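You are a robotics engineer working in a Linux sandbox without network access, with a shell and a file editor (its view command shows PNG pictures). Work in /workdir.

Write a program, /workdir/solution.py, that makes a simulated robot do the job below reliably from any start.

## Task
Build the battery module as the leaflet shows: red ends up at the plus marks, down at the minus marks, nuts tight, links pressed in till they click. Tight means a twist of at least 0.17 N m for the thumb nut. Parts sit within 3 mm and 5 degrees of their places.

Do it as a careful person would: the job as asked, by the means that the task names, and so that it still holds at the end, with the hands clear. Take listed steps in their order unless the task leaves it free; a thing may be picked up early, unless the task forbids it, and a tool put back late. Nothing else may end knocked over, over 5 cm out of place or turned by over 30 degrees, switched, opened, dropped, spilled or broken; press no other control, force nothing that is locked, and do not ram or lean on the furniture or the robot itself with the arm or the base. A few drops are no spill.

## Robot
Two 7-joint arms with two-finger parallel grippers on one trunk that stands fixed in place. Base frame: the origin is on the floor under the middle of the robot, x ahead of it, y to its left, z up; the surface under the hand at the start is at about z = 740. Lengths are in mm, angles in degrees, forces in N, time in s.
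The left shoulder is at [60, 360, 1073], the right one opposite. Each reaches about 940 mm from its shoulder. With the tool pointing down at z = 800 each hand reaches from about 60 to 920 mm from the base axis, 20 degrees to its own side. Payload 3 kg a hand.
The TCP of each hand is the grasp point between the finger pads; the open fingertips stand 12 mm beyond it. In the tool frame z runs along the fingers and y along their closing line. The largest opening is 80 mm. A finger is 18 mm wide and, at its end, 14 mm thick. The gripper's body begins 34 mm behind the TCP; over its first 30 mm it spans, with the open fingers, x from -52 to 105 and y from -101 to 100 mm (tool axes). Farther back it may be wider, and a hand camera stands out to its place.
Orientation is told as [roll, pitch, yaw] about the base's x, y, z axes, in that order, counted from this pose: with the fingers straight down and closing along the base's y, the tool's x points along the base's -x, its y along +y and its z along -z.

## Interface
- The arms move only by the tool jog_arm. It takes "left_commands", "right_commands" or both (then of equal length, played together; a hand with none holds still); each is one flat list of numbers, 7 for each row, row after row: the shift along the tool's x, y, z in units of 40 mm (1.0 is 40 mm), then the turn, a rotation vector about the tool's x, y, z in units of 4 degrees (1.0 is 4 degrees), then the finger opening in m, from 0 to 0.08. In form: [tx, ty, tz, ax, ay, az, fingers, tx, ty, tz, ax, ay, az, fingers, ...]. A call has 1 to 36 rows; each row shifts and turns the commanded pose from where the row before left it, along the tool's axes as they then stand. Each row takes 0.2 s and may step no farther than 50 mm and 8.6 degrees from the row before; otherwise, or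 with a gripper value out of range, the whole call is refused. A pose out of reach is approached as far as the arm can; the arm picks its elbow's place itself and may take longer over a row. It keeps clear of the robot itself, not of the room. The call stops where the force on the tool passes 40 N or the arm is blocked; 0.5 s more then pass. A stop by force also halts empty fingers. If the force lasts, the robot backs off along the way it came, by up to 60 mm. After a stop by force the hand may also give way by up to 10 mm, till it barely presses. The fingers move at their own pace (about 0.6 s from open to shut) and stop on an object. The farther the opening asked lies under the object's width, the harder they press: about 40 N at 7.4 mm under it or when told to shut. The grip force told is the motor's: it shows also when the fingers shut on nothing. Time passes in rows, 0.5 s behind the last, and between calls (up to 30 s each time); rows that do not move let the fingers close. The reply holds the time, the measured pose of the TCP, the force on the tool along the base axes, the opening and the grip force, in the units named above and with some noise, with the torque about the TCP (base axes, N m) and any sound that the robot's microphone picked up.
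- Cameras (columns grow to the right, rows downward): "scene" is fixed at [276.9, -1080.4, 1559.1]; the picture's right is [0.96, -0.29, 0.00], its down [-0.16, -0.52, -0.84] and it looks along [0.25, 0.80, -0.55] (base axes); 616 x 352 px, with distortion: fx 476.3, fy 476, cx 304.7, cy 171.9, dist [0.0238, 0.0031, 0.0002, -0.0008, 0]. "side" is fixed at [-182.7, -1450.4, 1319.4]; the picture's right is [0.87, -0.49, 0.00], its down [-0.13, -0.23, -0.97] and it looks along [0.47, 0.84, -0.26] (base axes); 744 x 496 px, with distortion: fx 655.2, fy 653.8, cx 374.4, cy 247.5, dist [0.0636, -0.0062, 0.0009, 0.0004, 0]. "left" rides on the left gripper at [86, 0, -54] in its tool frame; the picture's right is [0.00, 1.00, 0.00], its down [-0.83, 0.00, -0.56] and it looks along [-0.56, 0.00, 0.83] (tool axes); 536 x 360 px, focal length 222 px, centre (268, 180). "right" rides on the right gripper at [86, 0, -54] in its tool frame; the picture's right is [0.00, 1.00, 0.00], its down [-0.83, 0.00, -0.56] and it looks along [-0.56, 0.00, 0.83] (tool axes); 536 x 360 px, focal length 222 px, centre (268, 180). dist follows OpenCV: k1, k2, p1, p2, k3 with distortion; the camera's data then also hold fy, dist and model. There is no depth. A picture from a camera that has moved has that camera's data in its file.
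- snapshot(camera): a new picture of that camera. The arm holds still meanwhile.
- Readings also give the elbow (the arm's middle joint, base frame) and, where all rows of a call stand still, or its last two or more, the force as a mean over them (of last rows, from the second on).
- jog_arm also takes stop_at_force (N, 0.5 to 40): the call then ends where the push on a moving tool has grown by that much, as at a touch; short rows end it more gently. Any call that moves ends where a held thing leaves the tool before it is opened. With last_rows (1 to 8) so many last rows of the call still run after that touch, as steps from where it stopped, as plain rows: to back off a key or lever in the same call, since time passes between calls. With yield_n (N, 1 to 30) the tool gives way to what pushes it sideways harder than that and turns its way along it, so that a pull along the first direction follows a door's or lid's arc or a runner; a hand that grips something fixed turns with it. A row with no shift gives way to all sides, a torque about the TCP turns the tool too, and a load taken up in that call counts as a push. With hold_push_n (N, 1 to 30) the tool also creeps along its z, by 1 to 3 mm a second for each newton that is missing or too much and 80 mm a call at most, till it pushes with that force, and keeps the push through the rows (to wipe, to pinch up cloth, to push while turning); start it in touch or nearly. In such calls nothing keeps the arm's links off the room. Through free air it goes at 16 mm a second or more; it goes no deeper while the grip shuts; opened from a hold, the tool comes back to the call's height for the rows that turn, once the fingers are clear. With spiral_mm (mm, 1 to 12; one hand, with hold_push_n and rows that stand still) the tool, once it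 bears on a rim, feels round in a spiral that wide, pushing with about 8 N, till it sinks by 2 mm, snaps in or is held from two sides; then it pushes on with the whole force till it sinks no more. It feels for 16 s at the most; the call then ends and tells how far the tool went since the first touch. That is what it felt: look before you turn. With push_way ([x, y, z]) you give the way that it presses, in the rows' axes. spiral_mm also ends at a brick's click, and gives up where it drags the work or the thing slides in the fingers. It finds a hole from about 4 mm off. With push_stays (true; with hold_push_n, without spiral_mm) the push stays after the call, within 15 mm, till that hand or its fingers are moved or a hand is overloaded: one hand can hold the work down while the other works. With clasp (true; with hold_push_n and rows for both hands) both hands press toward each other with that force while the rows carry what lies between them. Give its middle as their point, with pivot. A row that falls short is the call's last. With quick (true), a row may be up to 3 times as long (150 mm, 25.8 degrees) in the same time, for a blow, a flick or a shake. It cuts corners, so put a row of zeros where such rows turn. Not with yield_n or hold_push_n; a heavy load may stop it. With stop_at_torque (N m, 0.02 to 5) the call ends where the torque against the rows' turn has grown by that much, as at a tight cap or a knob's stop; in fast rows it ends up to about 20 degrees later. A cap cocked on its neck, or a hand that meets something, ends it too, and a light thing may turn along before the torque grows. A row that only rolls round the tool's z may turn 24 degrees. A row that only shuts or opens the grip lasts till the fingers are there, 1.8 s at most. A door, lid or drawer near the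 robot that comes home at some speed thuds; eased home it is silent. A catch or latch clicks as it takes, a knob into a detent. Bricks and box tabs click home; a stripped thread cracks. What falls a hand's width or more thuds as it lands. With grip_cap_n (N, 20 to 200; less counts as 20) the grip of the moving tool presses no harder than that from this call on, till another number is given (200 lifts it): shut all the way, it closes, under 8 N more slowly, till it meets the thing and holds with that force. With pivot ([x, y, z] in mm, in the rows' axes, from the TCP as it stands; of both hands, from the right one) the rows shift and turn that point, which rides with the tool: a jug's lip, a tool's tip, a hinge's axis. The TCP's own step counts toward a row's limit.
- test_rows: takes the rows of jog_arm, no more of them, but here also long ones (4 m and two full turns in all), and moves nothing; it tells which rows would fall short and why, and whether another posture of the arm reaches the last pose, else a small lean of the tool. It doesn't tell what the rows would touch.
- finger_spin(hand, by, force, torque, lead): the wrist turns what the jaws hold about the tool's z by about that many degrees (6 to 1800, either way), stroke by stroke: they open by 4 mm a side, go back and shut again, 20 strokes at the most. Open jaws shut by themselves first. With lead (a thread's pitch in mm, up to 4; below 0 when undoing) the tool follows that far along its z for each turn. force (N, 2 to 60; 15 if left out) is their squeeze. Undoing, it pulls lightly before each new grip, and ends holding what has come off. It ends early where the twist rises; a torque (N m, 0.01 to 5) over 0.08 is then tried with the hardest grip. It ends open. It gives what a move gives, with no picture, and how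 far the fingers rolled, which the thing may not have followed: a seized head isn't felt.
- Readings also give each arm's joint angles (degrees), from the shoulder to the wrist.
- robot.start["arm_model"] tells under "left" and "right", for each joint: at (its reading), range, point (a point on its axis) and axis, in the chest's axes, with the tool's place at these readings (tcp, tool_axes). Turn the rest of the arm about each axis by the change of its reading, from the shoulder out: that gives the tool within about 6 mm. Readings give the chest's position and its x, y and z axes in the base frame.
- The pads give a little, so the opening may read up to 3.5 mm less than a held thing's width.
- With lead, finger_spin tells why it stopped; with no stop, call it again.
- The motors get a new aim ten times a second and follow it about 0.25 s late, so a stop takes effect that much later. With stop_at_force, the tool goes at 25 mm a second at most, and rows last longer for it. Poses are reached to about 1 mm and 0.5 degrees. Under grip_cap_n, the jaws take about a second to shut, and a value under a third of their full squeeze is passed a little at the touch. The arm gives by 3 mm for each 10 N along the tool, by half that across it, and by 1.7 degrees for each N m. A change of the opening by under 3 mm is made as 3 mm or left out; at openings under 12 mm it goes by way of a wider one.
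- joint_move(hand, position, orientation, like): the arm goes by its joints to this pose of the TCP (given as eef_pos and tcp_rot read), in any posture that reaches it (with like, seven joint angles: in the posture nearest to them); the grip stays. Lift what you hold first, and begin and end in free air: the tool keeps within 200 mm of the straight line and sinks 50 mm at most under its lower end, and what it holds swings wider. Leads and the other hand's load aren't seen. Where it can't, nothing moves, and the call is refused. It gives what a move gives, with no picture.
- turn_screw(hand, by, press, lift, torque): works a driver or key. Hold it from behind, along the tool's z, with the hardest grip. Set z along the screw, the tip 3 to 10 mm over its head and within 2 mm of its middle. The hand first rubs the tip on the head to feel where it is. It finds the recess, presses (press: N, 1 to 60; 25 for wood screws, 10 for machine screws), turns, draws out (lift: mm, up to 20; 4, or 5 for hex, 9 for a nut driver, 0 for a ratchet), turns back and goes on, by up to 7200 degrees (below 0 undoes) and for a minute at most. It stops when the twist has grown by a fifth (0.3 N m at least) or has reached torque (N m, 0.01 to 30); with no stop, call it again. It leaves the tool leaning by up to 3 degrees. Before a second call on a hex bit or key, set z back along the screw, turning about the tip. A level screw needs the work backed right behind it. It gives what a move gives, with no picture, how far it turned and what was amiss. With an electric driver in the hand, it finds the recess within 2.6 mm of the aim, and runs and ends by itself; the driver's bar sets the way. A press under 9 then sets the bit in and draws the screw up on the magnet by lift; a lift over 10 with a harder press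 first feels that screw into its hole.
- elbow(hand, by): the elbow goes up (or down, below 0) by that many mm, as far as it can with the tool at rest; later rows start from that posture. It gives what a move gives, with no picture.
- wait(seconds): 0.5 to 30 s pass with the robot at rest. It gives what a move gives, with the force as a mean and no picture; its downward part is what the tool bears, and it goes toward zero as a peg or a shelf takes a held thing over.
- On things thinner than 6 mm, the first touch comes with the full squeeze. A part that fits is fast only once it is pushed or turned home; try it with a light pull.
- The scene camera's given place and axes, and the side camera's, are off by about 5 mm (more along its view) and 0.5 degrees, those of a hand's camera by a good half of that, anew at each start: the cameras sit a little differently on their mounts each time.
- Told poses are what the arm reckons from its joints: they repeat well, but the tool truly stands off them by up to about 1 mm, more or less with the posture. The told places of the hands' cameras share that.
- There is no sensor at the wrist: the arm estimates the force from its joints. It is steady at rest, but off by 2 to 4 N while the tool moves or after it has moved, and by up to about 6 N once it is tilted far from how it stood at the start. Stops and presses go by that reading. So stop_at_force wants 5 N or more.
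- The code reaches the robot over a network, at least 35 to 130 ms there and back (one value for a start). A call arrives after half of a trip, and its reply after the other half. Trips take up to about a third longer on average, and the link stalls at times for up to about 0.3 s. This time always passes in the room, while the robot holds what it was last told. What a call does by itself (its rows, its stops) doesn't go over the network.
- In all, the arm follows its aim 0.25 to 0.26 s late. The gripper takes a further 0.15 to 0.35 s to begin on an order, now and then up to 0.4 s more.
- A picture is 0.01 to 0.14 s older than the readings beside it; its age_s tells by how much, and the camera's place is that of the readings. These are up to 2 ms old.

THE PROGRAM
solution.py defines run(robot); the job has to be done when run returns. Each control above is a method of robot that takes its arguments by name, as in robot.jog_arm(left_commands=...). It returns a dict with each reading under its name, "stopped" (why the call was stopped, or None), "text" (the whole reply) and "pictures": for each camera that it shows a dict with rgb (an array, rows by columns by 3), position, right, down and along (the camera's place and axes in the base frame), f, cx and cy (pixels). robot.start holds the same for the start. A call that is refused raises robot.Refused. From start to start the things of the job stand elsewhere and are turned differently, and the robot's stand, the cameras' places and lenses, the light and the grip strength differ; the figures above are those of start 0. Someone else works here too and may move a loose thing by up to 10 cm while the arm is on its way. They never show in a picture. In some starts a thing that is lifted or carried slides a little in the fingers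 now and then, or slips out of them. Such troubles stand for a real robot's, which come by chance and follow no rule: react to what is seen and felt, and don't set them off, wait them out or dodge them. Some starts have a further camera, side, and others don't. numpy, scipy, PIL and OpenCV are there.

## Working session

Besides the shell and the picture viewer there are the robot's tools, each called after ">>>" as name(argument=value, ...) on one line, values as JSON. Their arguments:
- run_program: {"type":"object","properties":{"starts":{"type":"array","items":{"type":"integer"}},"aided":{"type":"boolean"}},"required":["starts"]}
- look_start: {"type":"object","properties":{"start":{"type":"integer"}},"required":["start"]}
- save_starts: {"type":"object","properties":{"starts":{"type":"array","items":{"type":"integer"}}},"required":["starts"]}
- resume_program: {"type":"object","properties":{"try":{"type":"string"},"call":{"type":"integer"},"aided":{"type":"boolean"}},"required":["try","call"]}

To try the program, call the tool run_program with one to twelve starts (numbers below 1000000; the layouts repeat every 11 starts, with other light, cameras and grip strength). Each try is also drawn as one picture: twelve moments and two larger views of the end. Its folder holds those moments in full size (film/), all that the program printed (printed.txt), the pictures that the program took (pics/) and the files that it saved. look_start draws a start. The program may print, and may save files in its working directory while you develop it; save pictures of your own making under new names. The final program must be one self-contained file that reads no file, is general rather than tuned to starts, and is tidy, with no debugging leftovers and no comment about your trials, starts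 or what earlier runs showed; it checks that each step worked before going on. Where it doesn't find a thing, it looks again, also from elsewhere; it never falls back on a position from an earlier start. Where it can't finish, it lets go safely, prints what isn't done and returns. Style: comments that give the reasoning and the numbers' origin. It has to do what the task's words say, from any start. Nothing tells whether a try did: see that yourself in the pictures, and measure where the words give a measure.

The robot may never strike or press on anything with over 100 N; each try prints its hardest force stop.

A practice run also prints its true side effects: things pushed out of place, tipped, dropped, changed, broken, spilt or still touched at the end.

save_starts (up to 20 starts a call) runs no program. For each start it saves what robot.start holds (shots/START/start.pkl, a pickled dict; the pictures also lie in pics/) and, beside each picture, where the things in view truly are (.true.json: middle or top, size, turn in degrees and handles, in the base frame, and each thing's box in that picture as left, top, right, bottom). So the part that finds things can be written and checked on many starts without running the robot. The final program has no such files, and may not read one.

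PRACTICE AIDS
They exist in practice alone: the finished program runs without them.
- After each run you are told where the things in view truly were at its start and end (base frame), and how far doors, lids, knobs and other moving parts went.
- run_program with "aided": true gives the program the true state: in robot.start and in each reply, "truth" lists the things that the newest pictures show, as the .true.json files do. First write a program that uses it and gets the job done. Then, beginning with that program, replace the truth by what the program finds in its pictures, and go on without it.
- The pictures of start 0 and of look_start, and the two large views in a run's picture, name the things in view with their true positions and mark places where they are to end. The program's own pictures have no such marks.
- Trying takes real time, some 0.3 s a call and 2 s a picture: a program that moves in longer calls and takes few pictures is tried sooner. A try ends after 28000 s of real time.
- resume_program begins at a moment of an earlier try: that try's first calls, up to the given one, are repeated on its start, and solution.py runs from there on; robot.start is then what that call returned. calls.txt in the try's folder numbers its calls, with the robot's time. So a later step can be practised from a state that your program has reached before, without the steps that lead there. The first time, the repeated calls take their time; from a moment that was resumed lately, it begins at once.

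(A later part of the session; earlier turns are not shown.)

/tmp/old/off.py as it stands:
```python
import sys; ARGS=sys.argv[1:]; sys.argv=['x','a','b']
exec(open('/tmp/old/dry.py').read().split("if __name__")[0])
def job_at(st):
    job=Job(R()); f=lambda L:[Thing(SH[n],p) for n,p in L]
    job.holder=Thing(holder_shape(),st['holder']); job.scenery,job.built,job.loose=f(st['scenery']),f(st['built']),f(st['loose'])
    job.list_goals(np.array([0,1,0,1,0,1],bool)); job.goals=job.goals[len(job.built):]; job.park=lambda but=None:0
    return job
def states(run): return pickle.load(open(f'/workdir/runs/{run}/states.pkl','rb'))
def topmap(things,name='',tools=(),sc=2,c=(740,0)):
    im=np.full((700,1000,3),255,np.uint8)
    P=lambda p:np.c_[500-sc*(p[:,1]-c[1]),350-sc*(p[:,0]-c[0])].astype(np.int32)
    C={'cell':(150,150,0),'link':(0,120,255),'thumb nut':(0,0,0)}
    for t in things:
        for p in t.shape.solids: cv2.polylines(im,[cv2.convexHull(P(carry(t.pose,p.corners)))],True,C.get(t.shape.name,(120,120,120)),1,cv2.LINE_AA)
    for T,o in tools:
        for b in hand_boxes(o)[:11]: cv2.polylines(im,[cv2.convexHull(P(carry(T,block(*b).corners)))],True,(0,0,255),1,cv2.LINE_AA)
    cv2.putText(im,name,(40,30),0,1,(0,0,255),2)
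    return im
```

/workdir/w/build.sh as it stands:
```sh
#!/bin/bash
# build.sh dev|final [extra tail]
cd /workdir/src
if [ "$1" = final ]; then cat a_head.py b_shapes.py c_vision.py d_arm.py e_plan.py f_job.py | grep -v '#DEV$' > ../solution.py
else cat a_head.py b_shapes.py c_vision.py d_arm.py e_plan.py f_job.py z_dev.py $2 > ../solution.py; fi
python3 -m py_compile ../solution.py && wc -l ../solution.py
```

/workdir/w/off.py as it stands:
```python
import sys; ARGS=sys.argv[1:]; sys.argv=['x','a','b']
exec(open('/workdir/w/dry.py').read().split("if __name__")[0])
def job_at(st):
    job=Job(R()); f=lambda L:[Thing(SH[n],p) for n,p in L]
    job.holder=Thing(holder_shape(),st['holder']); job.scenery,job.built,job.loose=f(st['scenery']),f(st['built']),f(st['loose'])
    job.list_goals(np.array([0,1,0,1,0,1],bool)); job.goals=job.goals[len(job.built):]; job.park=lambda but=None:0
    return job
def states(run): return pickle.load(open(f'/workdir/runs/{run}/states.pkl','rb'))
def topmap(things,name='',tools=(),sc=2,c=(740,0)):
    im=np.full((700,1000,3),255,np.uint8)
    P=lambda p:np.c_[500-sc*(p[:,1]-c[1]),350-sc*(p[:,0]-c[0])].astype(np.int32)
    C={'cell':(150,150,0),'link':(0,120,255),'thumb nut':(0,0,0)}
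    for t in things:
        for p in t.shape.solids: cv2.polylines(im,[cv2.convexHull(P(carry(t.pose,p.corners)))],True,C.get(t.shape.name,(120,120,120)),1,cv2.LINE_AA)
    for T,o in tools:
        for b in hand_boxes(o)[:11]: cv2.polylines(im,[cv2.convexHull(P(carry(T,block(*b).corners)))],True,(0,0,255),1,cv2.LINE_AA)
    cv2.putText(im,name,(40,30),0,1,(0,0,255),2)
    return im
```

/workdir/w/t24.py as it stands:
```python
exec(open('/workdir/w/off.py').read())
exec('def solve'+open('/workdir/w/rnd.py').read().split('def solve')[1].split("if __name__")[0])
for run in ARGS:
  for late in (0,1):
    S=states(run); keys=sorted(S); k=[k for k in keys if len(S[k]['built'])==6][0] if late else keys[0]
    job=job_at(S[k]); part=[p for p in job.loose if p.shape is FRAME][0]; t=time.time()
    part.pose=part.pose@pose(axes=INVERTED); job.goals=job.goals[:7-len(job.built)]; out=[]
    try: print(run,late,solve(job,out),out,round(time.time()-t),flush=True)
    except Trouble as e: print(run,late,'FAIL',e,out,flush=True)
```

```bash
cd /workdir; export OMP_NUM_THREADS=1 OPENBLAS_NUM_THREADS=1; sed -i 's/; job.goals=job.goals\[:7-len(job.built)\]//' w/t24.py; ls runs | tail -14; w/build.sh dev; (timeout 550 python w/t24.py 030_start70 030_start94 > /tmp/a.txt 2>&1 &  timeout 550 python w/t24.py 030_start71 030_start73 > /tmp/b.txt 2>&1; wait); cat /tmp/a.txt /tmp/b.txt
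```

```text
029_start68
029_start69
029_start72
030_start105
030_start61
030_start70
030_start71
030_start73
030_start74
030_start75
030_start76
030_start77
030_start83
030_start94
1886 ../solution.py
030_start70 0 17 [] 5
030_start70 1 10 [] 4
030_start94 0 20 ['drag top frame'] 14
030_start94 1 12 [] 5
030_start71 0 22 ['drag link'] 11
030_start71 1 14 [] 5
030_start73 0 19 [] 7
030_start73 1 12 [] 4
```

```bash
cd /workdir; cat src/d_arm.py; cat src/z_dev.py
```

```text
# ---------------------------------------------------------------- the arms

class Arm:
    """One arm, driven by absolute poses. The rows of jog_arm are relative to the
    commanded pose, which the robot does not tell, so it is tracked here as `aim`."""

    def __init__(self, robot, side):
        self.robot, self.side = robot, side
        self.sign = 1 if side == "left" else -1
        self.shoulder = np.array([60.0, 360.0 * self.sign, 1073.0])
        self.mount = np.zeros(6)  # how the camera sits off its told place
        self.bias = np.zeros(3)  # from the tool's place as a picture tells it to its true place
        self.lead = np.zeros(3)  # from the tool's reading to its place as a picture tells it
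        self.table_colour = None
        self.part, self.grasp = None, None  # what it holds, and the tool's pose in that thing's frame
        self.clicked = False
        self.mishaps = []  # tool poses at which the present step has gone wrong
        self.read(robot.start)
        self.aim, self.opening = self.tool, 80.0
        self.home = pose([400, 430 * self.sign, 1050], DOWN)  # clear of the work and of the other arm

    def read(self, reply):
        """Take in the readings of a reply."""
        self.reply = reply
        axes = Rotation.from_euler("xyz", reply[self.side + "_tcp_rot"], degrees=True).as_matrix()
        self.told = pose(reply[self.side + "_eef_pos"], axes @ DOWN)
        self.width, self.joints = reply[self.side + "_gripper_width"], reply[self.side + "_joint angles"]
        self.clicked |= bool(re.search("heard:.*(snap|click)", reply["text"]))

    def call(self, control, **arguments):
        """Use one of the robot's controls; returns why it stopped, or None."""
        try:
            self.read(getattr(self.robot, control)(**arguments))
        except self.robot.Refused as refusal:
            raise Trouble(f"{control} is refused: {refusal}")
        return self.reply["stopped"]

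    def miss(self, target):
        return offset(self.tool, target)

    @property
    def tool(self):
        return pose(self.told[:3, 3] + self.lead + self.bias, self.told[:3, :3])

    @property
    def load(self):
        """The pose of what it holds."""
        return self.tool @ np.linalg.inv(self.grasp)

    def correct(self, bias, views):
        """Take over the calibration: the views are of the arm at rest."""
        before = self.tool
        self.bias, self.lead = bias, np.median([view.lead for view in views], 0)
        self.aim = self.tool @ np.linalg.inv(before) @ self.aim

    def look(self, things=()):
        """A new picture, in which these things are known to stand."""
        view = View(self.robot.snapshot(camera=self.side)["pictures"][self.side], self)
        view.cover(things)
        return view

    def wrist(self, tools):
        """The middle of the wrist. By the arm's model it lies 207 mm behind the TCP and 88 mm
        off the tool's axis, toward the shoulder."""
        axis = tools[..., :3, 2]
        behind = tools[..., :3, 3] - 207 * axis
        return behind + 88 * unit(np.cross(axis, np.cross(self.shoulder - behind, axis)))

    def bend(self, tools):
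        """By how much the tool stands steeper than the forearm, in the arm's upright plane. By the
        model the upper arm is 327 mm long, the forearm 393, and its axis is 12 degrees off its line."""
        inward = self.shoulder - self.wrist(tools)
        far, back = size(inward), -tools[..., :3, 2]
        cosine = (far ** 2 + 393 ** 2 - 327 ** 2) / (2 * 393 * far)
        forearm = np.arcsin(inward[..., 2] / far) + np.arccos(np.minimum(cosine, 1))
        return np.degrees(np.arctan2(back[..., 2], np.sum(back * unit(inward * [1, 1, 0]), -1)) - forearm) - 12

    def last_joint(self, tools):
        """The last joint's angle from the middle of its range, which is 166 degrees each way."""
        local = np.einsum("...i,...ij->...j", self.wrist(tools) - tools[..., :3, 3], tools[..., :3, :3])
        return (np.degrees(np.arctan2(local[..., 1], local[..., 0])) + 45 * self.sign + 180) % 360 - 180

    def middle_yaw(self, tools):
        """The yaw of an upright tool with the last joint at the middle of its range."""
        out = tools[..., :3, 3] - 207 * tools[..., :3, 2] - self.shoulder
        return np.degrees(np.arctan2(out[..., 1], out[..., 0])) - 45 * self.sign

    def wrist_angles(self, tools):
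        """The tool's lean (a rotation vector) and its yaw. The yaw is counted like the last
        joint's angle, so a plain blend of two never crosses that joint's stop."""
        lean = swing(-EZ, tools[..., :3, 2])
        across = np.einsum("...ij,...j->...i", turn(-lean), tools[..., :3, 1])
        yaw = np.degrees(np.arctan2(-across[..., 0], across[..., 1]))
        near = self.middle_yaw(tools) + self.last_joint(tools)
        return lean, near + (yaw - near + 180) % 360 - 180

    def strain(self, tools):
        """How awkward each tool pose is. It is infinite out of reach, which ends where the wrist
        is 719 mm from the shoulder, and where a leaning tool would bend the wrist backward,
        for the wrist then hangs below the hand and can touch the table."""
        stretch, twist = size(self.wrist(tools) - self.shoulder), abs(self.last_joint(tools))
        lean, bend = angle(tools[..., :3, 2], -EZ), self.bend(tools)
        crossing = -self.sign * (tools[..., 1, 3] - 207 * tools[..., 1, 2])  # into the other arm's half
        # Each excess over what is comfortable, after its weight.
        excesses = [(0.1, lean), (0.1, 25 - bend), (0.15, stretch - 660), (1, stretch - 705), (0.15, twist - 110),
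                    (0.03, crossing)]
        for mishap in self.mishaps:  # the next try is to differ by some 60 mm or 45 degrees
            unlike = size(tools[..., :2, 3] - mishap[:2, 3]) / 60 + size(size(tools[..., :3, :3] - mishap[:3, :3]))
            excesses.append((12, 1.2 - unlike))
        cost = sum(weight * np.maximum(excess, 0) for weight, excess in excesses)
        in_range = (stretch < 714) & (stretch > 280) & (twist < 158) & (crossing < 200)
        return np.where(in_range & (bend > np.minimum(lean - 25, 10)), cost, np.inf)

    def between(self, start, end, step, twist, bow=np.zeros(3)):
        """Poses from start (left out) to end, at most step mm and twist degrees apart.
        Halfway, they lie off the straight line by `bow`."""
        (lean0, yaw0), (lean1, yaw1) = self.wrist_angles(start), self.wrist_angles(end)
        sweep, shift = np.hypot(yaw1 - yaw0, size(lean1 - lean0)), end[:3, 3] - start[:3, 3]
        pace = max(size(shift + 4 * bow), size(shift - 4 * bow))  # a bow is run fastest at its ends
        for count in itertools.count(int(np.ceil(max(1, pace / step, sweep / twist)))):
            share = np.linspace(0, 1, count + 1)[:, None]
            axes = turn(lean0 + share * (lean1 - lean0)) @ turn((yaw0 + share * (yaw1 - yaw0)) * EZ) @ DOWN
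            if size(rotvec(axes[1:] @ axes[:-1].transpose(0, 2, 1))).max() <= twist:
                return list(pose(start[:3, 3] + share * shift + 4 * share * (1 - share) * bow, axes)[1:])

    def steps(self, way, step, twist):
        """The rows' poses along a way. The arm trails its aim by a row, so a still row
        keeps it from cutting a sharp corner."""
        poses, heading = [], np.zeros(3)
        for start, end in zip([self.aim, *way], way):
            before, heading = heading, end[:3, 3] - start[:3, 3]
            poses += [start] * bool(angle(before, heading) > 50) + self.between(start, end, step, twist)
        return poses

    def rows(self, poses):
        """The argument of jog_arm that leads through the poses, in its units of 40 mm and 4 degrees."""
        out = []
        for before, after in zip([self.aim] + poses, poses):
            change = np.linalg.inv(before) @ after
            out += [*change[:3, 3] / 40, *rotvec(change[:3, :3]) / 4, self.opening / 1000]
        return {self.side + "_commands": [float(value) for value in out]}

    def go(self, *way, opening=None, step=45, twist=8, rest=0, **options):
        """Move through the poses, then rest for so many rows; returns why the robot stopped, or None.
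        A row may step 50 mm and 8.6 degrees, and a call has 36 of them at most."""
        self.opening = float(np.clip(self.opening if opening is None else opening, 0, 80))
        poses = self.steps(way, step, twist)
        poses += (poses[-1:] or [self.aim]) * rest
        for done in range(0, len(poses), 36):
            batch = poses[done:done + 36]
            stopped = self.call("jog_arm", **self.rows(batch), **options)
            self.aim = batch[-1]
            if way and not (stopped or options) and size(self.miss(self.aim)) > 2.5:  # stretched far, it is slow
                LOGGO(self, self.miss(self.aim), {})  #DEV
                stopped = self.call("jog_arm", **self.rows([self.aim] * 5))
            if stopped or size(self.miss(self.aim)) > 15:
                break
        miss = self.miss(self.aim)
        LOGGO(self, miss, options)  #DEV
        if stopped or "hold_push_n" in options:
            self.aim = self.tool
        elif way and self.reply[self.side + "_ft_force"][2] < 4.5:  # pressing, it keeps its aim
            # Half of a small miss is taken as an error of the tracked aim, half as joint friction.
            self.aim = nudged(self.aim, miss / 2) if size(miss) < 2.5 else self.tool
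        if self.part and self.width < 5:
            name, self.part = self.part.shape.name, None
            raise Trouble(f"the {name} slipped out of the fingers")
        return stopped

    def reach(self, *way, **options):
        """Move through free air, and make sure of having arrived."""
        stopped = self.go(*way, **options)
        if not stopped and 4 < size(self.miss(way[-1])) < 20:
            stopped = self.go(way[-1], **options)
        if stopped or size(self.miss(way[-1])) > 4:
            raise Trouble(f"the {self.side} arm did not get through: {stopped or 'it fell short'}")

    @property
    def contorted(self):
        """Whether the wrist is bent backward (joint 6) or rolled over (joint 5)."""
        return self.joints[5] < 0 or abs(self.joints[4]) > 115

    def push(self, force, *way, **options):
        """Press straight down with a force, at rest or along a way."""
        down = [float(value) for value in -self.tool[2, :3]]
        self.go(*way, rest=4, hold_push_n=force, push_way=down, **options)

    def unwind(self):
        """Long work leaves the joints near their stops; take up the plain posture for `home` again."""
        self.call("joint_move", hand=self.side, position=self.home[:3, 3].tolist(), orientation=[0, 0, 0],
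                  like=[-10, -35, 0, 155, 0, 60, -10])
        self.aim = self.tool

    def lift_elbow(self):
        """Left to itself the elbow drifts aside, and as the hand draws back it then swings out,
        as far as the wall. From its highest place it stays over the shoulder."""
        self.call("elbow", hand=self.side, by=300)
        log('    elbow', self.side, self.joints, self.reply[self.side + '_elbow'], self.miss(self.aim).round(1))  #DEV

    def reaches(self, way):
        """Whether the robot itself deems a way in reach."""
        try:
            text = self.robot.test_rows(**self.rows(self.steps(way, 1000, 45)))["text"]
        except self.robot.Refused:
            return False
        log('   test_rows', text[:300]) if "every row is in reach" not in text else 0  #DEV
        return "every row is in reach" in text


# ======== DEV
import pickle, time, traceback
np.set_printoptions(precision=2, suppress=True, linewidth=200)
_LOG = open('log.txt', 'w'); _N = [0]; _JOB = [None]; _CLOCK = [0]
def log(*a): print('%6.1f' % _CLOCK[0], *a, file=_LOG, flush=True)
def DBG(*a): log('     cand', *a)
def _ypr(T):
    return '%s tilt %.1f yaw %.1f' % (T[:3, 3].round(1), angle(T[:3, 2], EZ), np.degrees(np.arctan2(T[1, 0], T[0, 0])))
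def LOGGO(arm, miss, options):
    r = arm.reply; _CLOCK[0] = r['clock']
    heard = [l for l in r['text'].split('\n') if 'heard' in l]
    if np.linalg.norm(miss[:3]) > 2.5 and not r['stopped'] and not options: log('    MISS', short(r), r[arm.side + '_joint angles'])
    log('    go', arm.side[0], arm.tool[:3, 3].round(1), np.round(r[arm.side + '_tcp_rot']), 'miss', miss.round(1), 'w %.1f' % arm.width, 'F', np.round(r[arm.side + '_ft_force']), 'j', [round(j) for j in arm.joints[4:]], options or '', (r['stopped'] or '')[:70], heard or '')
def _draw(v, things, name, sc=2, cols=((0, 255, 0), (255, 0, 255))):
    im = cv2.resize(np.ascontiguousarray(v.rgb[:, :, ::-1]).astype(np.uint8), None, fx=sc, fy=sc, interpolation=cv2.INTER_CUBIC)
    for t, col in things:
        eye = np.linalg.inv(t.pose) @ v.camera
        for p in t.shape.prisms:
            q = v.project(carry(t.pose, p.corners))
            if q[:, 2].min() < 10 or p.facing * (eye[2, 3] - p.z[0]) < 0: continue
            h = cv2.convexHull(((q[:, :2] + .5) * sc - .5).astype(np.float32))
            cv2.polylines(im, [np.round(h * 16).astype(np.int32)], True, cols[col], 1, cv2.LINE_AA, 4)
    _N[0] += 1
    cv2.imwrite('v%03d_%s.jpg' % (_N[0], name), cv2.rotate(im, cv2.ROTATE_180), [1, 90])
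    return _N[0]
def _keep(n, view, **more):
    a = view.arm
    pickle.dump(dict(pic=view.picture, side=a.side, mount=a.mount, bias=a.bias, width=view.opening, table=a.table_colour,
                     things=[(t.shape.name, t.pose) for t in _JOB[0].things()], **more), open('d%03d.pkl' % n, 'wb'))
def LOGSURVEY(job, views):
    for t in job.things(): log('  found', t.shape.name, _ypr(t.pose))
    for v in views: _keep(_draw(v, [(t, 0) for t in job.things()], 'survey', 1), v, kind='survey')
def LOGLOOK(tag, view, part, quality, frame):
    n = _draw(view, [(part, 1), (Thing(part.shape, frame), 0)], tag)
    _keep(n, view, kind=tag, shape=part.shape.name, before=part.pose, after=frame)
    log('  %s#%d' % (tag, n), part.shape.name, 'q %.2f' % quality, _ypr(frame), 'moved', (frame - part.pose)[:3, 3].round(1))
def LOGLOAD(view, part, share, expected, frame):
    n = _draw(view, [(Thing(part.shape, expected), 1), (Thing(part.shape, frame), 0)], 'load')
    _keep(n, view, kind='load', shape=part.shape.name, before=expected, after=frame)
    R = view.tool[:3, :3]
    log('  load#%d' % n, part.shape.name, 'share %.2f' % share, 'shift(tool)', (R.T @ (frame - expected)[:3, 3]).round(2), 'turn', (R.T @ rotvec(frame[:3, :3] @ expected[:3, :3].T)).round(2))
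def LOGFIT(tag, arm, goal, tool): log(' ', tag, goal.name, 'left %.1f' % goal.height(arm.load), (arm.tool - tool)[:2, 3], short(arm.reply)[:200] if tag == 'spiral' else '')
def TIGHT(job, arm, goal): pass
def PRESS(job, arm, goal): pass
def LOGMOVE(move, part, seat):
    a = move.arm; place = move.target @ move.grasp
    f = lambda T: '%s lean %.0f yaw %.0f' % (T[:3, 3].round(1), angle(T[:3, 2], -EZ), a.wrist_angles(T)[1])
    log('  move', a.side, part.shape.name, 'pick', f(move.pick), 'open', move.opening, '->', 'SEAT' if seat else 'table', f(place))
_View_init = View.__init__
def _vi(self, picture, arm): self.picture = picture; _View_init(self, picture, arm)
View.__init__ = _vi
_Job_init = Job.__init__
def _ji(self, robot): _JOB[0] = self; _Job_init(self, robot)
Job.__init__ = _ji
def _state(job):
    f = lambda L: [(t.shape.name, t.pose) for t in L]
    return dict(arms=[(a.mount, a.bias, a.lead, a.table_colour, a.aim, a.opening, a.grasp) for a in job.arms], holder=job.holder and job.holder.pose,
                scenery=f(job.scenery), built=f(job.built), loose=f(job.loose), held=[a.part and a.part.shape.name for a in job.arms], goals=len(job.goals))
def _restore(job, st):
    SH = {s.name: s for s in (CELL, FRAME, NUT, LINK, RACK, LEAFLET)}
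    f = lambda L: [Thing(SH[n], p) for n, p in L]
    for a, v, h in zip(job.arms, st['arms'], st.get('held', [None, None])):
        a.mount, a.bias, a.lead, a.table_colour, a.aim, a.opening, a.grasp = v
        if h: a.part = Thing(SH[h], a.tool @ np.linalg.inv(a.grasp))
    plus = np.array([0, 1, 0, 1, 0, 1], bool)
    job.holder = Thing(holder_shape(np.where(plus, 'red', 'white')), st['holder'])
    job.scenery, job.built, job.loose = f(st['scenery']), f(st['built']), f(st['loose'])
    job.list_goals(plus); job.goals = job.goals[len(job.built):]
_STATES = {}; _CALLS = [0]
def MARK():
    _STATES[_CALLS[0]] = _state(_JOB[0]); pickle.dump(_STATES, open('states.pkl', 'wb')); log('MARK call', _CALLS[0])
class _Proxy:
    def __init__(self, r): self._r = r; self.start = r.start; self.Refused = r.Refused
    def __getattr__(self, name):
        def call(**k):
            _CALLS[0] += 1
            if _CALLS[0] > LIMIT: raise SystemExit
            r = getattr(self._r, name)(**k)
            if name not in ('jog_arm', 'snapshot', 'test_rows') or 'hold_push_n' in k or 'fell short' in r['text'] or 'short by' in r['text'] and name == 'jog_arm':
                _CLOCK[0] = r.get('clock', _CLOCK[0]); log('    TEXT', name, short(r))
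            return r
        return call
def short(r): return ' | '.join(l for l in r['text'].split('\n') if not l.startswith(('left_', 'right_', 'chest', 'clock')))
LIMIT = 1500
RESUME = None
_run = run
def run(robot):
    t = time.time(); robot = _Proxy(robot)
    try:
        if RESUME:
            import base64
            _CALLS[0] = RESUME[0]
            job = Job(robot); _restore(job, pickle.loads(base64.b64decode(RESUME[1])))
            resumed(job)
        else: _run(robot)
    except SystemExit: log('EXIT')
    except Exception: log(traceback.format_exc()); print(traceback.format_exc()[-400:])
    MARK()
    log('wall %.0f cpu %.0f' % (time.time() - t, time.process_time()))
def resumed(job): job.work()
```

```bash
cd /workdir; w/build.sh final; grep -n 'DEV\|LOG[A-Z]\|MARK(\|DBG\| log(' solution.py; awk 'length>120' solution.py | wc -l; python3 -m pyflakes solution.py 2>&1 | head; sed -n 1,270p src/c_vision.py
```

```text
1763 ../solution.py
0
python3.13: No module named pyflakes

# ---------------------------------------------------------------- pictures

# A hand camera in the tool frame, as told: its columns are right, down and along.
CAMERA = pose([86, 0, -53.5], np.transpose([[0, 1, 0], [-0.8266, 0, -0.5628], [-0.5628, 0, 0.8266]]))
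# For each colour class, the mix of red, green and blue (the table being 1, 1, 1) that is
# higher on it than round it. Mixes that sum to zero do not see shadows on the table.
EDGE_MIX = {"teal": (-1, 1, 0), "red": (1, -1, 0), "warm": (0.5, 0, -0.5), "pale": (1, 0, -1),
            "white": (0, 1, 0), "mark": (1, 0, 0), "dark": (0, -1, 0), "hole": (0, -1, 0)}
# For each colour class that is searched for, the prisms that may look like it.
LOOKS = {"teal": ["teal"], "red": ["red", "warm"], "orange": ["warm"], "warm": ["red", "warm"],
         "pale": ["pale", "white"], "white": ["pale", "white"], "dark": ["dark", "hole", None]}


def grown(mask, pixels):
    return cv2.dilate(mask.astype(np.uint8), np.ones((2 * pixels + 1,) * 2, np.uint8)) > 0


def ramp(value, zero, one):
    return np.clip((value - zero) / (one - zero), 0, 1)


@functools.lru_cache(4)
def pixel_rays(width, height, cx, cy, focal):
    """The direction of each pixel in the camera's axes."""
    u, v = np.meshgrid(np.arange(width), np.arange(height))
    return np.dstack([(u - cx) / focal, (v - cy) / focal, np.ones(u.shape)]).astype(np.float32)


class View:
    """One picture of a hand camera, with colours taken relative to the table's."""

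    def __init__(self, picture, arm):
        self.arm, self.opening = arm, arm.width
        self.rgb = picture["rgb"]
        self.focal, self.centre = picture["f"], np.array([picture["cx"], picture["cy"]]) - 0.5
        axes = Rotation.from_matrix(np.transpose([picture[k] for k in ("right", "down", "along")]))
        self.told = pose(picture["position"], axes.as_matrix()) @ np.linalg.inv(pose(
            CAMERA[:3, 3], Rotation.from_matrix(CAMERA[:3, :3]).as_matrix()))
        self.lead = self.told[:3, 3] - arm.told[:3, 3]
        self.size = np.array(self.rgb.shape[1::-1])
        self.rays = pixel_rays(*self.size, *self.centre, self.focal)
        self.classify()
        self.cover([])

    @property
    def tool(self):
        return pose(self.told[:3, 3] + self.arm.bias, self.told[:3, :3])

    @property
    def camera(self):
        return self.tool @ nudged(CAMERA, self.arm.mount)

    def classify(self):
        """Rate each pixel, from 0 to 1, for each colour class. Light and colour cast change, so the
        bounds are logarithms of ratios to the table, set between the things' measured colours."""
        smooth = cv2.GaussianBlur(np.float32(self.rgb), (0, 0), 0.6) + 6  # the 6 calms the grain of dark pixels
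        if self.arm.table_colour is None:
            spots = pose([[x, y, TABLE] for x in range(350, 900, 10) for y in range(-450, 450, 10)])
            u, v, _, seen = self.pixels(spots[:, :3, 3])
            self.arm.table_colour = np.median(smooth[v[seen], u[seen]], 0)
        logs = np.log(smooth / self.arm.table_colour)
        like = (np.ptp(logs, axis=2) < 0.12) & (abs(logs[..., 1]) < 0.7)
        self.table = np.median(smooth[like], 0) if like.sum() > 2000 else self.arm.table_colour
        red, light, blue = np.moveaxis(np.log(smooth / self.table), 2, 0)
        red, blue = red - light, blue - light
        teal, warm = ramp(red, -0.25, -0.6), ramp(red, 0.45, 0.75)
        grey = ramp(red - blue, 0.1, 0.22) * (1 - warm)
        # A nut's top is a dark grey; its sides mirror the table, but far darker than a shadow.
        dark = np.maximum(ramp(light, -1.1, -1.6), grey * ramp(light, -0.5, -0.8))
        classes = {
            "teal": teal, "red": warm * ramp(blue, -0.6, -0.35), "orange": warm * ramp(blue, -0.35, -0.6),
            "warm": ramp(red - blue, 0.5, 0.9), "pale": grey * ramp(light, -0.9, -0.6),
            "white": grey * ramp(light, -0.15, 0.1), "dark": dark * (1 - teal) * (1 - warm),
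            "hole": ramp(light, 0.1, -0.3), "table": ramp(np.hypot(red, blue), 0.16, 0.08) * ramp(light, -1.2, -0.9)}
        classes["mark"] = np.maximum(classes["red"], grey * ramp(light, 0.1, 0.3))
        self.classes = {colour: np.float16(rating) for colour, rating in classes.items()}  # a search holds 20 views

    def edge_image(self, colour):
        return np.float32(self.rgb) @ np.float32(EDGE_MIX[colour] / self.table)

    def project(self, points, camera=None):
        """Column, row and depth of points in the base frame."""
        camera = self.camera if camera is None else camera
        local = (points - camera[:3, 3]) @ camera[:3, :3]
        depth = local[..., 2:]
        return np.concatenate([self.centre + self.focal * local[..., :2] / np.maximum(depth, 1), depth], -1)

    def pixels(self, points):
        """The nearest pixel (column, row) of each point, its depth, and whether it is in view."""
        spots = self.project(points)
        inside = np.all((spots[..., :2] > 0) & (spots[..., :2] < self.size - 1), -1) & (spots[..., 2] > 10)
        u, v = np.moveaxis(np.clip(spots[..., :2] + 0.5, 0, self.size - 1).astype(int), -1, 0)
        return u, v, spots[..., 2], inside

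    def render(self, prisms, frame):
        """For each pixel, the depth at which its ray meets the prisms (else infinite), and
        the number of the prism that it meets."""
        depth = np.full(self.rays.shape[:2], np.inf, np.float32)
        number = np.full(depth.shape, -1, np.int8)
        eye = np.linalg.inv(frame) @ self.camera
        for k, prism in enumerate(prisms):
            spots = self.project(prism.corners, eye)
            low, high = np.zeros(2, int), self.size
            if spots[:, 2].min() > 1:
                low = np.clip(spots[:, :2].min(0), 0, self.size).astype(int)
                high = np.clip(spots[:, :2].max(0) + 2, 0, self.size).astype(int)
            if spots[:, 2].max() < 1 or (high <= low).any():
                continue
            window = np.s_[low[1]:high[1], low[0]:high[0]]
            slope = np.tensordot((prism.normals @ eye[:3, :3]).astype(np.float32), self.rays[window], (1, 2))
            reach = (prism.levels - prism.normals @ eye[:3, 3]).astype(np.float32)[:, None, None] / (slope + 1e-9)
            enter, leave = np.where(slope < 0, reach, 0).max(0), np.where(slope < 0, np.inf, reach).min(0)
            front = (enter < leave) & (enter < depth[window])
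            depth[window][front], number[window][front] = enter[front], k
        return depth, number

    def cover(self, things):
        """Start afresh from what is known to stand in the picture: the hand and these things."""
        hand = self.render([block(*box) for box in hand_boxes(self.opening)[:8]], self.tool)[0]
        self.depth = cv2.erode(hand, np.ones((5, 5), np.uint8))
        self.clutter = np.isfinite(self.depth)  # where any colour may show: the hand, the leaflet
        self.claimed = dict.fromkeys(self.classes, self.clutter)
        for thing in things:
            self.add(thing)

    def add(self, thing):
        """Let a thing hide what is behind it, and claim the pixels of its colours."""
        depth, number = self.render(thing.shape.prisms, thing.pose)
        front = depth < self.depth
        self.depth = np.minimum(self.depth, depth)
        for colour, looks in LOOKS.items() if front.any() else ():
            mask = np.array([prism.colour in looks for prism in thing.shape.prisms] + [False])[number]
            self.claimed[colour] = (self.claimed[colour] & grown(~front, 2)) | grown(mask & front, 2)
        if thing.shape is LEAFLET:
            self.clutter = self.clutter | grown(number == 0, 2)

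    def strange(self, colour):
        """Pixels of a colour that no known thing accounts for."""
        return (self.classes[colour] > 0.5) & ~self.claimed[colour] & ~self.clutter


# ---------------------------------------------------------------- fitting outlines

def outline_samples(spots, merge):
    """Points 2 px apart on the outlines of convex point sets, as (set, corner, next corner,
    share of the way, normal). With merge, points that another set covers are left out."""
    hulls = [cv2.convexHull(s[:, :2].astype(np.float32), returnPoints=False).ravel() for s in spots]
    edges = []
    for points, hull in zip(spots, hulls):
        start, side = points[hull, :2], points[np.roll(hull, -1), :2] - points[hull, :2]
        length = np.maximum(size(side), 1e-6)
        edges.append((start, side, length, np.c_[side[:, 1], -side[:, 0]] / length[:, None]))
    for k, (hull, (start, side, length, normal)) in enumerate(zip(hulls, edges)):
        ends = np.cumsum(length)
        way = np.arange(1, ends[-1], max(2, ends[-1] / 400))
        i = np.searchsorted(ends, way)
        left = ends[i] - way
        keep = (length[i] < 6) | (np.minimum(left, length[i] - left) > 1.5)  # blur rounds the corners
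        share = 1 - left / length[i]
        beyond = start[i] + share[:, None] * side[i] + normal[i]
        for j, (other, _, _, outward) in enumerate(edges):
            if merge and j != k:
                keep &= (beyond @ outward.T - np.sum(other * outward, 1)).max(1) > 1
        yield hull[i][keep], np.roll(hull, -1)[i][keep], share[keep, None], normal[i][keep]


def nearest_edge(image, points, normals, reach):
    """How far along each normal the image falls most steeply, and by how much per pixel."""
    steps = np.arange(-reach - 1, reach + 1.01, 0.25)
    line = (points[:, None] + steps[:, None] * normals[:, None]).astype(np.float32)
    values = map_coordinates(image, [line[..., 1], line[..., 0]], order=3, cval=np.nan, prefilter=False)
    fall, steps = values[:, :-4] - values[:, 4:], steps[2:-2]
    peak = (fall[:, 1:-1] >= fall[:, :-2]) & (fall[:, 1:-1] >= fall[:, 2:])
    worth = np.where(peak, fall[:, 1:-1], 0) * np.exp(-0.5 * (steps[1:-1] / reach) ** 2)
    best, each = worth.argmax(1) + 1, np.arange(len(points))
    a, b, c = (np.nan_to_num(fall[each, best + k]) for k in (-1, 0, 1))
    shift = steps[best] + 0.25 * np.clip((a - c) / np.minimum(2 * (a - 2 * b + c), -1e-9), -1, 1)
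    return shift, np.where(worth.max(1) > 0, b, 0)


class Outline:
    """Prisms whose joint outline is to match the edges in a view. `where` gives, for the
    unknowns, the camera's pose in the prisms' frame. `sides` may pick samples by their normal."""

    def __init__(self, view, prisms, where, merge=True, sides=None):
        self.view, self.prisms, self.where, self.merge, self.sides = view, prisms, where, merge, sides
        self.images = {colour: view.edge_image(colour) for colour in EDGE_MIX.keys() & {p.colour for p in prisms}}

    def equations(self, unknowns, reach):
        """For each sample: how it moves with each unknown, a 1, and how far off the edge lies."""
        view = self.view
        cameras = [self.where(unknowns + nudge) for nudge in 0.01 * np.eye(len(unknowns) + 1)[:, 1:]]
        prisms = [p for p in self.prisms if view.project(p.corners, cameras[0])[:, 2].min() > 10
                  and p.facing * (cameras[0][2, 3] - p.z[0]) >= 0]
        spots = [np.array([view.project(p.corners, camera) for camera in cameras]) for p in prisms]
        for prism, corners, (a, b, share, normals) in zip(
                prisms, spots, outline_samples([s[0] for s in spots], self.merge)):
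            if prism.colour not in self.images:
                continue
            points = corners[:, a] * (1 - share) + corners[:, b] * share
            good = np.all((points[0, :, :2] > 2) & (points[0, :, :2] < view.size - 3), 1)
            if self.sides:
                good &= self.sides(normals)
            else:
                for aside in both(2):  # neither side of the edge may be hidden
                    u, v = np.clip(points[0, :, :2] + aside * normals + 0.5, 0, view.size - 1).astype(int).T
                    good &= view.depth[v, u] > points[0, :, 2] - 3
            if good.any():
                points, normals = points[:, good, :2], normals[good]
                shift, fall = nearest_edge(self.images[prism.colour], points[0], normals, reach)
                slope = np.sum((points[1:] - points[0]) * normals, 2).T / 0.01
                yield np.c_[slope, np.ones(len(shift)), np.where(fall > 0.035, shift, np.nan)]  # weaker: grain


def fit(outlines, doubt, reaches=(5, 3, 2, 2)):
    """Unknowns (expected at 0, within `doubt`) that lay the outlines on the edges, by robust
    least squares, looking `reaches` px for an edge. Also gives the share that lies on one.
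    Light and blur move all edges in or out by some 0.4 px; that is one more unknown."""
    unknowns, stiffness = np.zeros(len(doubt)), np.r_[doubt, 0.4] ** -2.0
    for reach in reaches:
        rows = np.vstack([np.zeros((0, len(doubt) + 2))]
                         + [row for outline in outlines for row in outline.equations(unknowns, reach)])
        found = rows[np.isfinite(rows[:, -1])]
        if len(found) < 10:
            return unknowns, 0.0
        slope, shift, step = found[:, :-1], found[:, -1], 0 * stiffness
        for _ in range(8):
            rest = shift - slope @ step
            # Neighbouring samples err alike, so each counts as good to 1 px only.
            weighted = slope.T / (1 + (rest / max(0.3, 1.5 * np.median(abs(rest)))) ** 2)
            step = np.linalg.solve(weighted @ slope + np.diag(stiffness),
                                   weighted @ shift - stiffness * np.r_[unknowns, 0])
        unknowns = unknowns + step[:-1]
    return unknowns, np.sum(1 / (1 + (rest / 0.8) ** 4)) / len(rows)


def refine(shape, views, frame, doubt, reaches=(5, 3, 2, 2), about=None):
    """The pose near `frame` that fits the views best, after the share of its outline that
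    lies on edges. The doubt is in shifts and turns along the axes of the pose `about`."""
    about = pose(frame[:3, 3]) if about is None else about
    local = np.linalg.inv(about) @ frame

    def moved(x):
        return about @ pose(x[:3], turn(x[3:])) @ local

    outlines, prints = [], [prism for prism in shape.prisms if prism.facing]
    for view in views:
        def where(x, camera=view.camera):
            return np.linalg.inv(moved(x)) @ camera

        if view.pixels(carry(frame, shape.probes[:, :3]))[3].any():
            outlines += [Outline(view, shape.solids, where), Outline(view, prints, where, merge=False)]
    change, share = fit(outlines, doubt, reaches)
    return share, moved(change)


# ---------------------------------------------------------------- finding things

RANDOM = np.random.default_rng(0)
SLIDING = np.array([1, 1, 0.02, 0.02, 0.02, 1])  # how a thing that rests on the table can move
ANYHOW = np.ones(6)
SEATED = np.array([0.2, 0.2, 0.6, 0.3, 0.3, 0.2])  # a pocket, stud or hole leaves it little but its height


def agreement(shape, views, frames):
    """For each pose, the share of its surface in view that shows the shape's colours.
    What is hidden, or has that colour for a known reason, counts neither way."""
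    hit, seen = np.zeros(len(frames)), np.zeros(len(frames))
    points = carry(frames, shape.probes[:, :3]).astype(np.float32)
```

```bash
cd /workdir; sed -n 270,530p src/c_vision.py
```

```text
    points = carry(frames, shape.probes[:, :3]).astype(np.float32)
    normals = (shape.probes[:, 3:] @ frames[:, :3, :3].transpose(0, 2, 1)).astype(np.float32)
    for view in views:
        u, v, depth, inside = view.pixels(points)
        sight = view.camera[:3, 3].astype(np.float32) - points
        facing = np.sum(sight * normals, 2) / size(sight)
        weight = np.clip(2 * facing, 0, 1) * (inside & (depth < view.depth[v, u] - 3))
        for colour in sorted(set(shape.colours)):
            these = shape.colours == colour
            spots = v[:, these], u[:, these]
            counts = weight[:, these] * ~view.claimed[colour][spots]
            hit += np.sum(counts * view.classes[colour][spots], 1)
            seen += counts.sum(1)
    return hit / (seen + 0.06 * len(shape.probes) * np.sqrt(len(views)))  # the unseen earns nothing


def overlap(shape, views, frame):
    """How well the silhouette matches: the share of it that has the shape's colours, less the
    share of a 4 mm margin that has them too. Up to 1; near 0 where little of it is in view."""
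    good, area = 0.0, 0.15
    for view in views:
        depth, number = view.render(shape.prisms, frame)
        whole, shown = number >= 0, depth < view.depth - 3
        if not shown.any():
            continue
        matches = [view.classes[prism.colour][shown & (number == k) & ~view.claimed[prism.colour]]
                   for k, prism in enumerate(shape.prisms) if prism.colour]
        matches = np.concatenate(matches, dtype=float)
        if len(matches):
            scale = view.focal / np.median(depth[whole])  # px per mm
            margin = grown(shown, int(np.ceil(4 * scale))) & ~whole
            spill = (margin & view.strange(shape.seed)).sum() / max(margin.sum(), 1)
            weight = scale * len(matches) / max(whole.sum(), shape.area * scale ** 2 / 3)
            good, area = good + weight * (matches.mean() - spill), area + weight
    return good / area


def blobs(shape, view):
    """For each unexplained patch of the shape's colour that suits its size: the camera's place,
    the rays through the patch, and a weight, which is full from half the shape's area on."""
    count, labels, stats, middles = cv2.connectedComponentsWithStats(view.strange(shape.seed).astype(np.uint8))
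    camera = view.camera
    for k in np.flatnonzero(stats[1:, cv2.CC_STAT_AREA] > 12) + 1:
        ray = camera[:3, :3] @ view.rays[int(middles[k, 1]), int(middles[k, 0])]
        depth = (TABLE + 15 - camera[2, 3]) / min(ray[2], -0.01)
        area = stats[k, cv2.CC_STAT_AREA] * (depth / view.focal) ** 2
        if shape is LEAFLET:
            fits = stats[k, cv2.CC_STAT_AREA] > 3000
        else:
            fits = 100 < area < 5 * shape.area and on_table(camera[:3, 3] + depth * ray, -120)
        if fits:
            yield camera[:3, 3], view.rays[labels == k] @ camera[:3, :3].T, min(area / shape.area, 0.5)


def guesses(shape, views, count, resting):
    """Poses that put a point of the shape's surface on an unexplained pixel of its colour."""
    patches = [patch for view in views for patch in blobs(shape, view)]
    if not patches:
        return np.zeros((0, 4, 4))
    origins, bundles, weights = zip(*patches)
    shares = RANDOM.multinomial(count, np.array(weights) / sum(weights))
    origins = np.repeat(origins, shares, 0)
    rays = np.vstack([RANDOM.choice(bundle, share) for bundle, share in zip(bundles, shares)])
    if resting:
        odds = np.exp([-rarity / 0.03 for _, _, rarity in shape.rests])
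        rests = RANDOM.choice(len(odds), count, p=odds / odds.sum())
        yaws = RANDOM.uniform(*both(40 if shape is LEAFLET else 180), (count, 1))  # it faces the robot
        axes = turn(yaws * EZ) @ np.array([rest[0] for rest in shape.rests])[rests]
        height = TABLE + np.array([rest[1] for rest in shape.rests])[rests]
    else:
        axes = Rotation.from_quat(RANDOM.normal(size=(count, 4))).as_matrix()
        height = TABLE - (shape.corners @ axes[:, 2].T).min(0) + 100 * RANDOM.random(count) ** 3
    anchors = np.einsum("nij,nj->ni", axes, RANDOM.choice(shape.anchors, count))
    reach = (height + anchors[:, 2] - origins[:, 2]) / np.minimum(rays[:, 2], -0.01)
    frames = pose(origins + rays * reach[:, None] - anchors, axes)
    return frames[on_table(frames[:, :3, 3]) & (reach > 0)]


def on_table(points, margin=0):
    """The table between its front edge and its sides, up to 10 cm beyond the hands' reach.
    What stands farther back is the workshop's stock."""
    x, y = points[..., 0], points[..., 1]
    return (x > 260 + margin) & (y > margin - 610) & (y < 680 - margin) & (np.hypot(x, y) < 1020 - margin)


def climb(shape, views, frames, freedom):
    """Improve each pose by ever smaller random steps."""
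    scores = agreement(shape, views, frames)
    for stride in np.geomspace(max(5, shape.lever / 8), 1, 5 + int(shape.lever / 60)):
        steps = RANDOM.normal(size=(len(frames), 24, 6)) * freedom * np.repeat([stride, 80 * stride / shape.lever], 3)
        variants = nudged(np.repeat(frames, 24, 0), steps.reshape(-1, 6))
        results = agreement(shape, views, variants).reshape(-1, 24)
        better = results.max(1) > scores
        frames[better] = variants.reshape(-1, 24, 4, 4)[np.arange(len(frames)), results.argmax(1)][better]
        scores = np.maximum(scores, results.max(1))
    order = np.argsort(-scores)
    return frames[order], scores[order]


def peaks(shape, views, frames, freedom, count):
    """Of many rough poses, up to `count` that differ and match well, the best first."""
    def neighbours(frame, others):  # one patch must not crowd out all the others
        return np.sum(size(np.reshape(others, (-1, 4, 4))[:, :3, 3] - frame[:3, 3]) < np.clip(shape.lever, 30, 100))

    if not len(frames):
        return []
    chosen, distinct = [], []
    for frame in frames[np.argsort(-agreement(shape, views, frames))]:
        if len(chosen) < 4 * count and neighbours(frame, chosen) < max(4, 32 / count):
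            chosen.append(frame)
    for frame, score in zip(*climb(shape, views, np.array(chosen), freedom)):
        if score > 0.2 and len(distinct) < count and neighbours(frame, distinct) < 3:
            distinct += [frame] * all(apart(shape, frame, other) > 9 for other in distinct)
    return sorted(((overlap(shape, views, frame), frame) for frame in distinct), key=first, reverse=True)


def judge(shape, views, frame, freedom):
    """The refined pose, after its quality: the mean of how its area and its edges match,
    less a malus for reaching into the table. A true pose gets about 0.7 to 0.9, a false one
    seldom over 0.5; the bars for quality are set by that."""
    reaches = (20, 12, 6, 3, 2) if shape is LEAFLET else (6, 4, 2, 2)
    share, frame = refine(shape, views, frame, max(5, shape.lever / 10) * freedom, reaches)
    area, sunk = overlap(shape, views, frame), TABLE - carry(frame, shape.corners)[:, 2].min()
    return min((area + share) / 2, 1.5 * area) - 0.04 * max(sunk - 1.5, 0), frame


def best_pose(shape, views, rough, spread=3):
    """The pose of a part near a rough one, after its quality. The ways of resting differ
    little in outline, so each gets a search of its own, and the rarer ones must match better.
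    A poor match means that the part leans on something or stands on it."""
    best = (0.0, rough)
    for axes, height, rarity in shape.rests:
        places = np.c_[rough[:2, 3] + spread * RANDOM.normal(size=(300, 2)), np.full(300, TABLE + height)]
        frames = pose(places, turn(RANDOM.uniform(0, 360, (300, 1)) * EZ) @ axes)
        for area, frame in peaks(shape, views, frames, SLIDING, 3)[:2]:
            if area > best[0] - 0.25:
                quality, frame = judge(shape, views, frame, SLIDING)
                best = max(best, (quality - rarity, frame), key=first)
    if best[0] < 0.7:
        frames = nudged(rough, RANDOM.normal(size=(500, 6)) * RANDOM.random((500, 1)) * np.repeat([6, 30], 3))
        for _, frame in peaks(shape, views, frames, ANYHOW, 3):
            quality, frame = judge(shape, views, frame, ANYHOW)
            best = max(best, (quality - 0.08, frame), key=first)
    if shape is FRAME:  # its row of holes also fits one pitch off
        for frame in best[1] @ pose([[26, 0, 0], [-26, 0, 0]]):
            best = max(best, judge(shape, views, frame, SLIDING), key=first)
    return best


def settled(shape, frame, degrees=10):
    """The pose of rest on the table that lies within so many degrees of this one, or else this one."""
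    up = frame[2, :3]  # in the part's axes
    for axes, height, _ in shape.rests:
        level = axes[2] if abs(axes[2, 2]) > 0.9 else np.r_[up[:2] / max(size(up[:2]), 0.01), axes[2, 2]]
        if abs(frame[2, 3] - TABLE - height) < 2.5 and angle(up, level) < degrees:
            return pose([*frame[:2, 3], TABLE + height], frame[:3, :3] @ turn(swing(level, up)))
    return frame


def renewed(shape, view, frame):
    """A part's pose from one close picture, after its quality. One picture tells height
    poorly, so what was known of the way it rests holds unless it matches clearly worse."""
    rest = settled(shape, frame, 6)
    kept = judge(shape, [view], rest, ANYHOW / 2 if rest is frame else SLIDING)
    other = best_pose(shape, [view], frame)
    alike = apart(shape, kept[1], other[1]) < 10
    return kept if kept[0] > other[0] - (0.12 if alike else 0.05) else other


def apart(shape, a, b):
    """How far two poses differ, in mm, but for the shape's symmetry."""
    tilt = angle(a[:3, 2], b[:3, 2])
    spin = 0 if shape in (CELL, NUT) else 90 - abs(90 - angle(a[:3, 0], b[:3, 0]))
    return size(a[:3, 3] - b[:3, 3]) + shape.lever * np.radians(max(tilt, spin))


def find(shape, views, count=1, seats=(), least=0.5):
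    """Up to `count` things of a shape. Those in the seats or at rest on the table are looked for
    first, and a middling match is taken only when two searches have shown no better one."""
    found, matches = [], [judge(shape, views, seat, SEATED) for seat in seats]
    DBG(shape.name, 'seats', [round(q, 2) for q, _ in matches]) if matches else 0  #DEV

    def accept(bar):
        for quality, frame in sorted(matches, key=first, reverse=True):
            if quality > max(bar, least) and len(found) < count and overlap(shape, views, frame) > 0.25:
                found.append(Thing(shape, frame))
                for view in views:
                    view.add(found[-1])

    accept(0.68)
    for resting, bar in (True, 0.68), (True, 0.56), (False, 0.56), (True, 0.5), (False, 0.5):
        if len(found) < count and (resting or shape in PARTS):
            frames = guesses(shape, views, 3000, resting)
            for _, frame in peaks(shape, views, frames, SLIDING if resting else ANYHOW, 6 + 2 * count):
                known = any(apart(shape, frame, other) < 9 for _, other in matches)
                if len(found) < count and not known and overlap(shape, views, frame) > 0.25:
                    matches.append(best_pose(shape, views, frame) if shape in PARTS
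                                   else judge(shape, views, frame, SLIDING))
                    DBG(shape.name,round(matches[-1][0],2),(matches[-1][1][:3,3].round(1),round(angle(matches[-1][1][:3,2],EZ))),resting)  #DEV
                    accept(0.68)
            accept(bar)
    return found


def pad_outlines(view, mount):
    """The outer edges of the black finger pads: the one thing in view that rides with the tool.
    The camera sees a pad's front and top; their sizes are as measured in the tool frame."""
    def where(x):
        return nudged(CAMERA, mount(x))

    outlines, gap = [], view.opening / 2
    for way in both(1):
        front = block(at(8.45), sorted(way * np.array([gap + 1, gap + 9.3])), (-4, 10.1), "dark")
        top = block((-8.4, 8), sorted(way * np.array([gap + 1, gap + 7.94])), at(-5.1), "dark")
        for side, end in ((front, -1), (top, 1)):
            outlines.append(Outline(view, [side], where,
                                    sides=lambda n, way=way, end=end: (way * n[:, 0] > 0.3) | (end * n[:, 1] > 0.95)))
    return outlines


def mount_from_pads(views):
    """A first value for how the camera sits off its told place, which may be 8 mm."""
    best = (0, np.zeros(6))
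    for start in itertools.product((0, -5, 5), (0, -5, 5), (0,), (0,), (0,), (0,)):
        outlines = [outline for view in views for outline in pad_outlines(view, lambda x: start + x)]
        change, support = fit(outlines, [4, 4, 4, 0.1, 0.1, 0.1], (9, 6, 4, 2))
        best = max(best, (support, start + change), key=first)
    return best[1]


def calibrate(arm, views, holder):
    """Fit the camera's mount to the finger pads and to the holder's marks, seen from several
    sides. Returns where the holder then stands for this arm."""
    marks, start = [prism for prism in holder.shape.prisms if prism.facing], arm.mount

    def holder_at(x):
        return nudged(holder.pose, [*x[6:9], 0, 0, x[9]])

    outlines = pad_outlines(views[-1], lambda x: start + x[:6]) + pad_outlines(views[-2], lambda x: start + x[:6])
    for view in views:
        outlines.append(Outline(view, marks, lambda x, tool=view.tool: np.linalg.inv(holder_at(x)) @ tool
                                @ nudged(CAMERA, start + x[:6]), merge=False))
    change, support = fit(outlines, [2, 2, 2, 0.5, 0.5, 0.5, 5, 5, 2, 2], (6, 4, 3, 2, 2))
    if support < 0.4:
        raise Trouble("the holder's marks are not seen clearly")
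    arm.mount = start + change[:6]
    return holder_at(change)


def plus_marks(views, holder):
    """For each pocket, whether its mark is a red plus (else it is a white minus)."""
    votes = np.zeros(6)
    spots = np.array([[[x + dx, 31 + dy, 8.3] for dx in both(6) for dy in both(5)] for x in SLOTS])
    for view in views:
        u, v, depth, inside = view.pixels(carry(holder.pose, spots))
        clear = inside & (depth < view.depth[v, u] + 5)
        votes += np.sum(clear * (view.classes["red"][v, u] - view.classes["white"][v, u]), 1)
    return votes > 0
```

```bash
cd /workdir; cp -r src src_031; w/build.sh final; cp solution.py w/final_031.py; free -m
```

```text
1763 ../solution.py
               total        used        free      shared  buff/cache   available
Mem:            3984         403        3193          13         640        3581
Swap:              0           0           0
```

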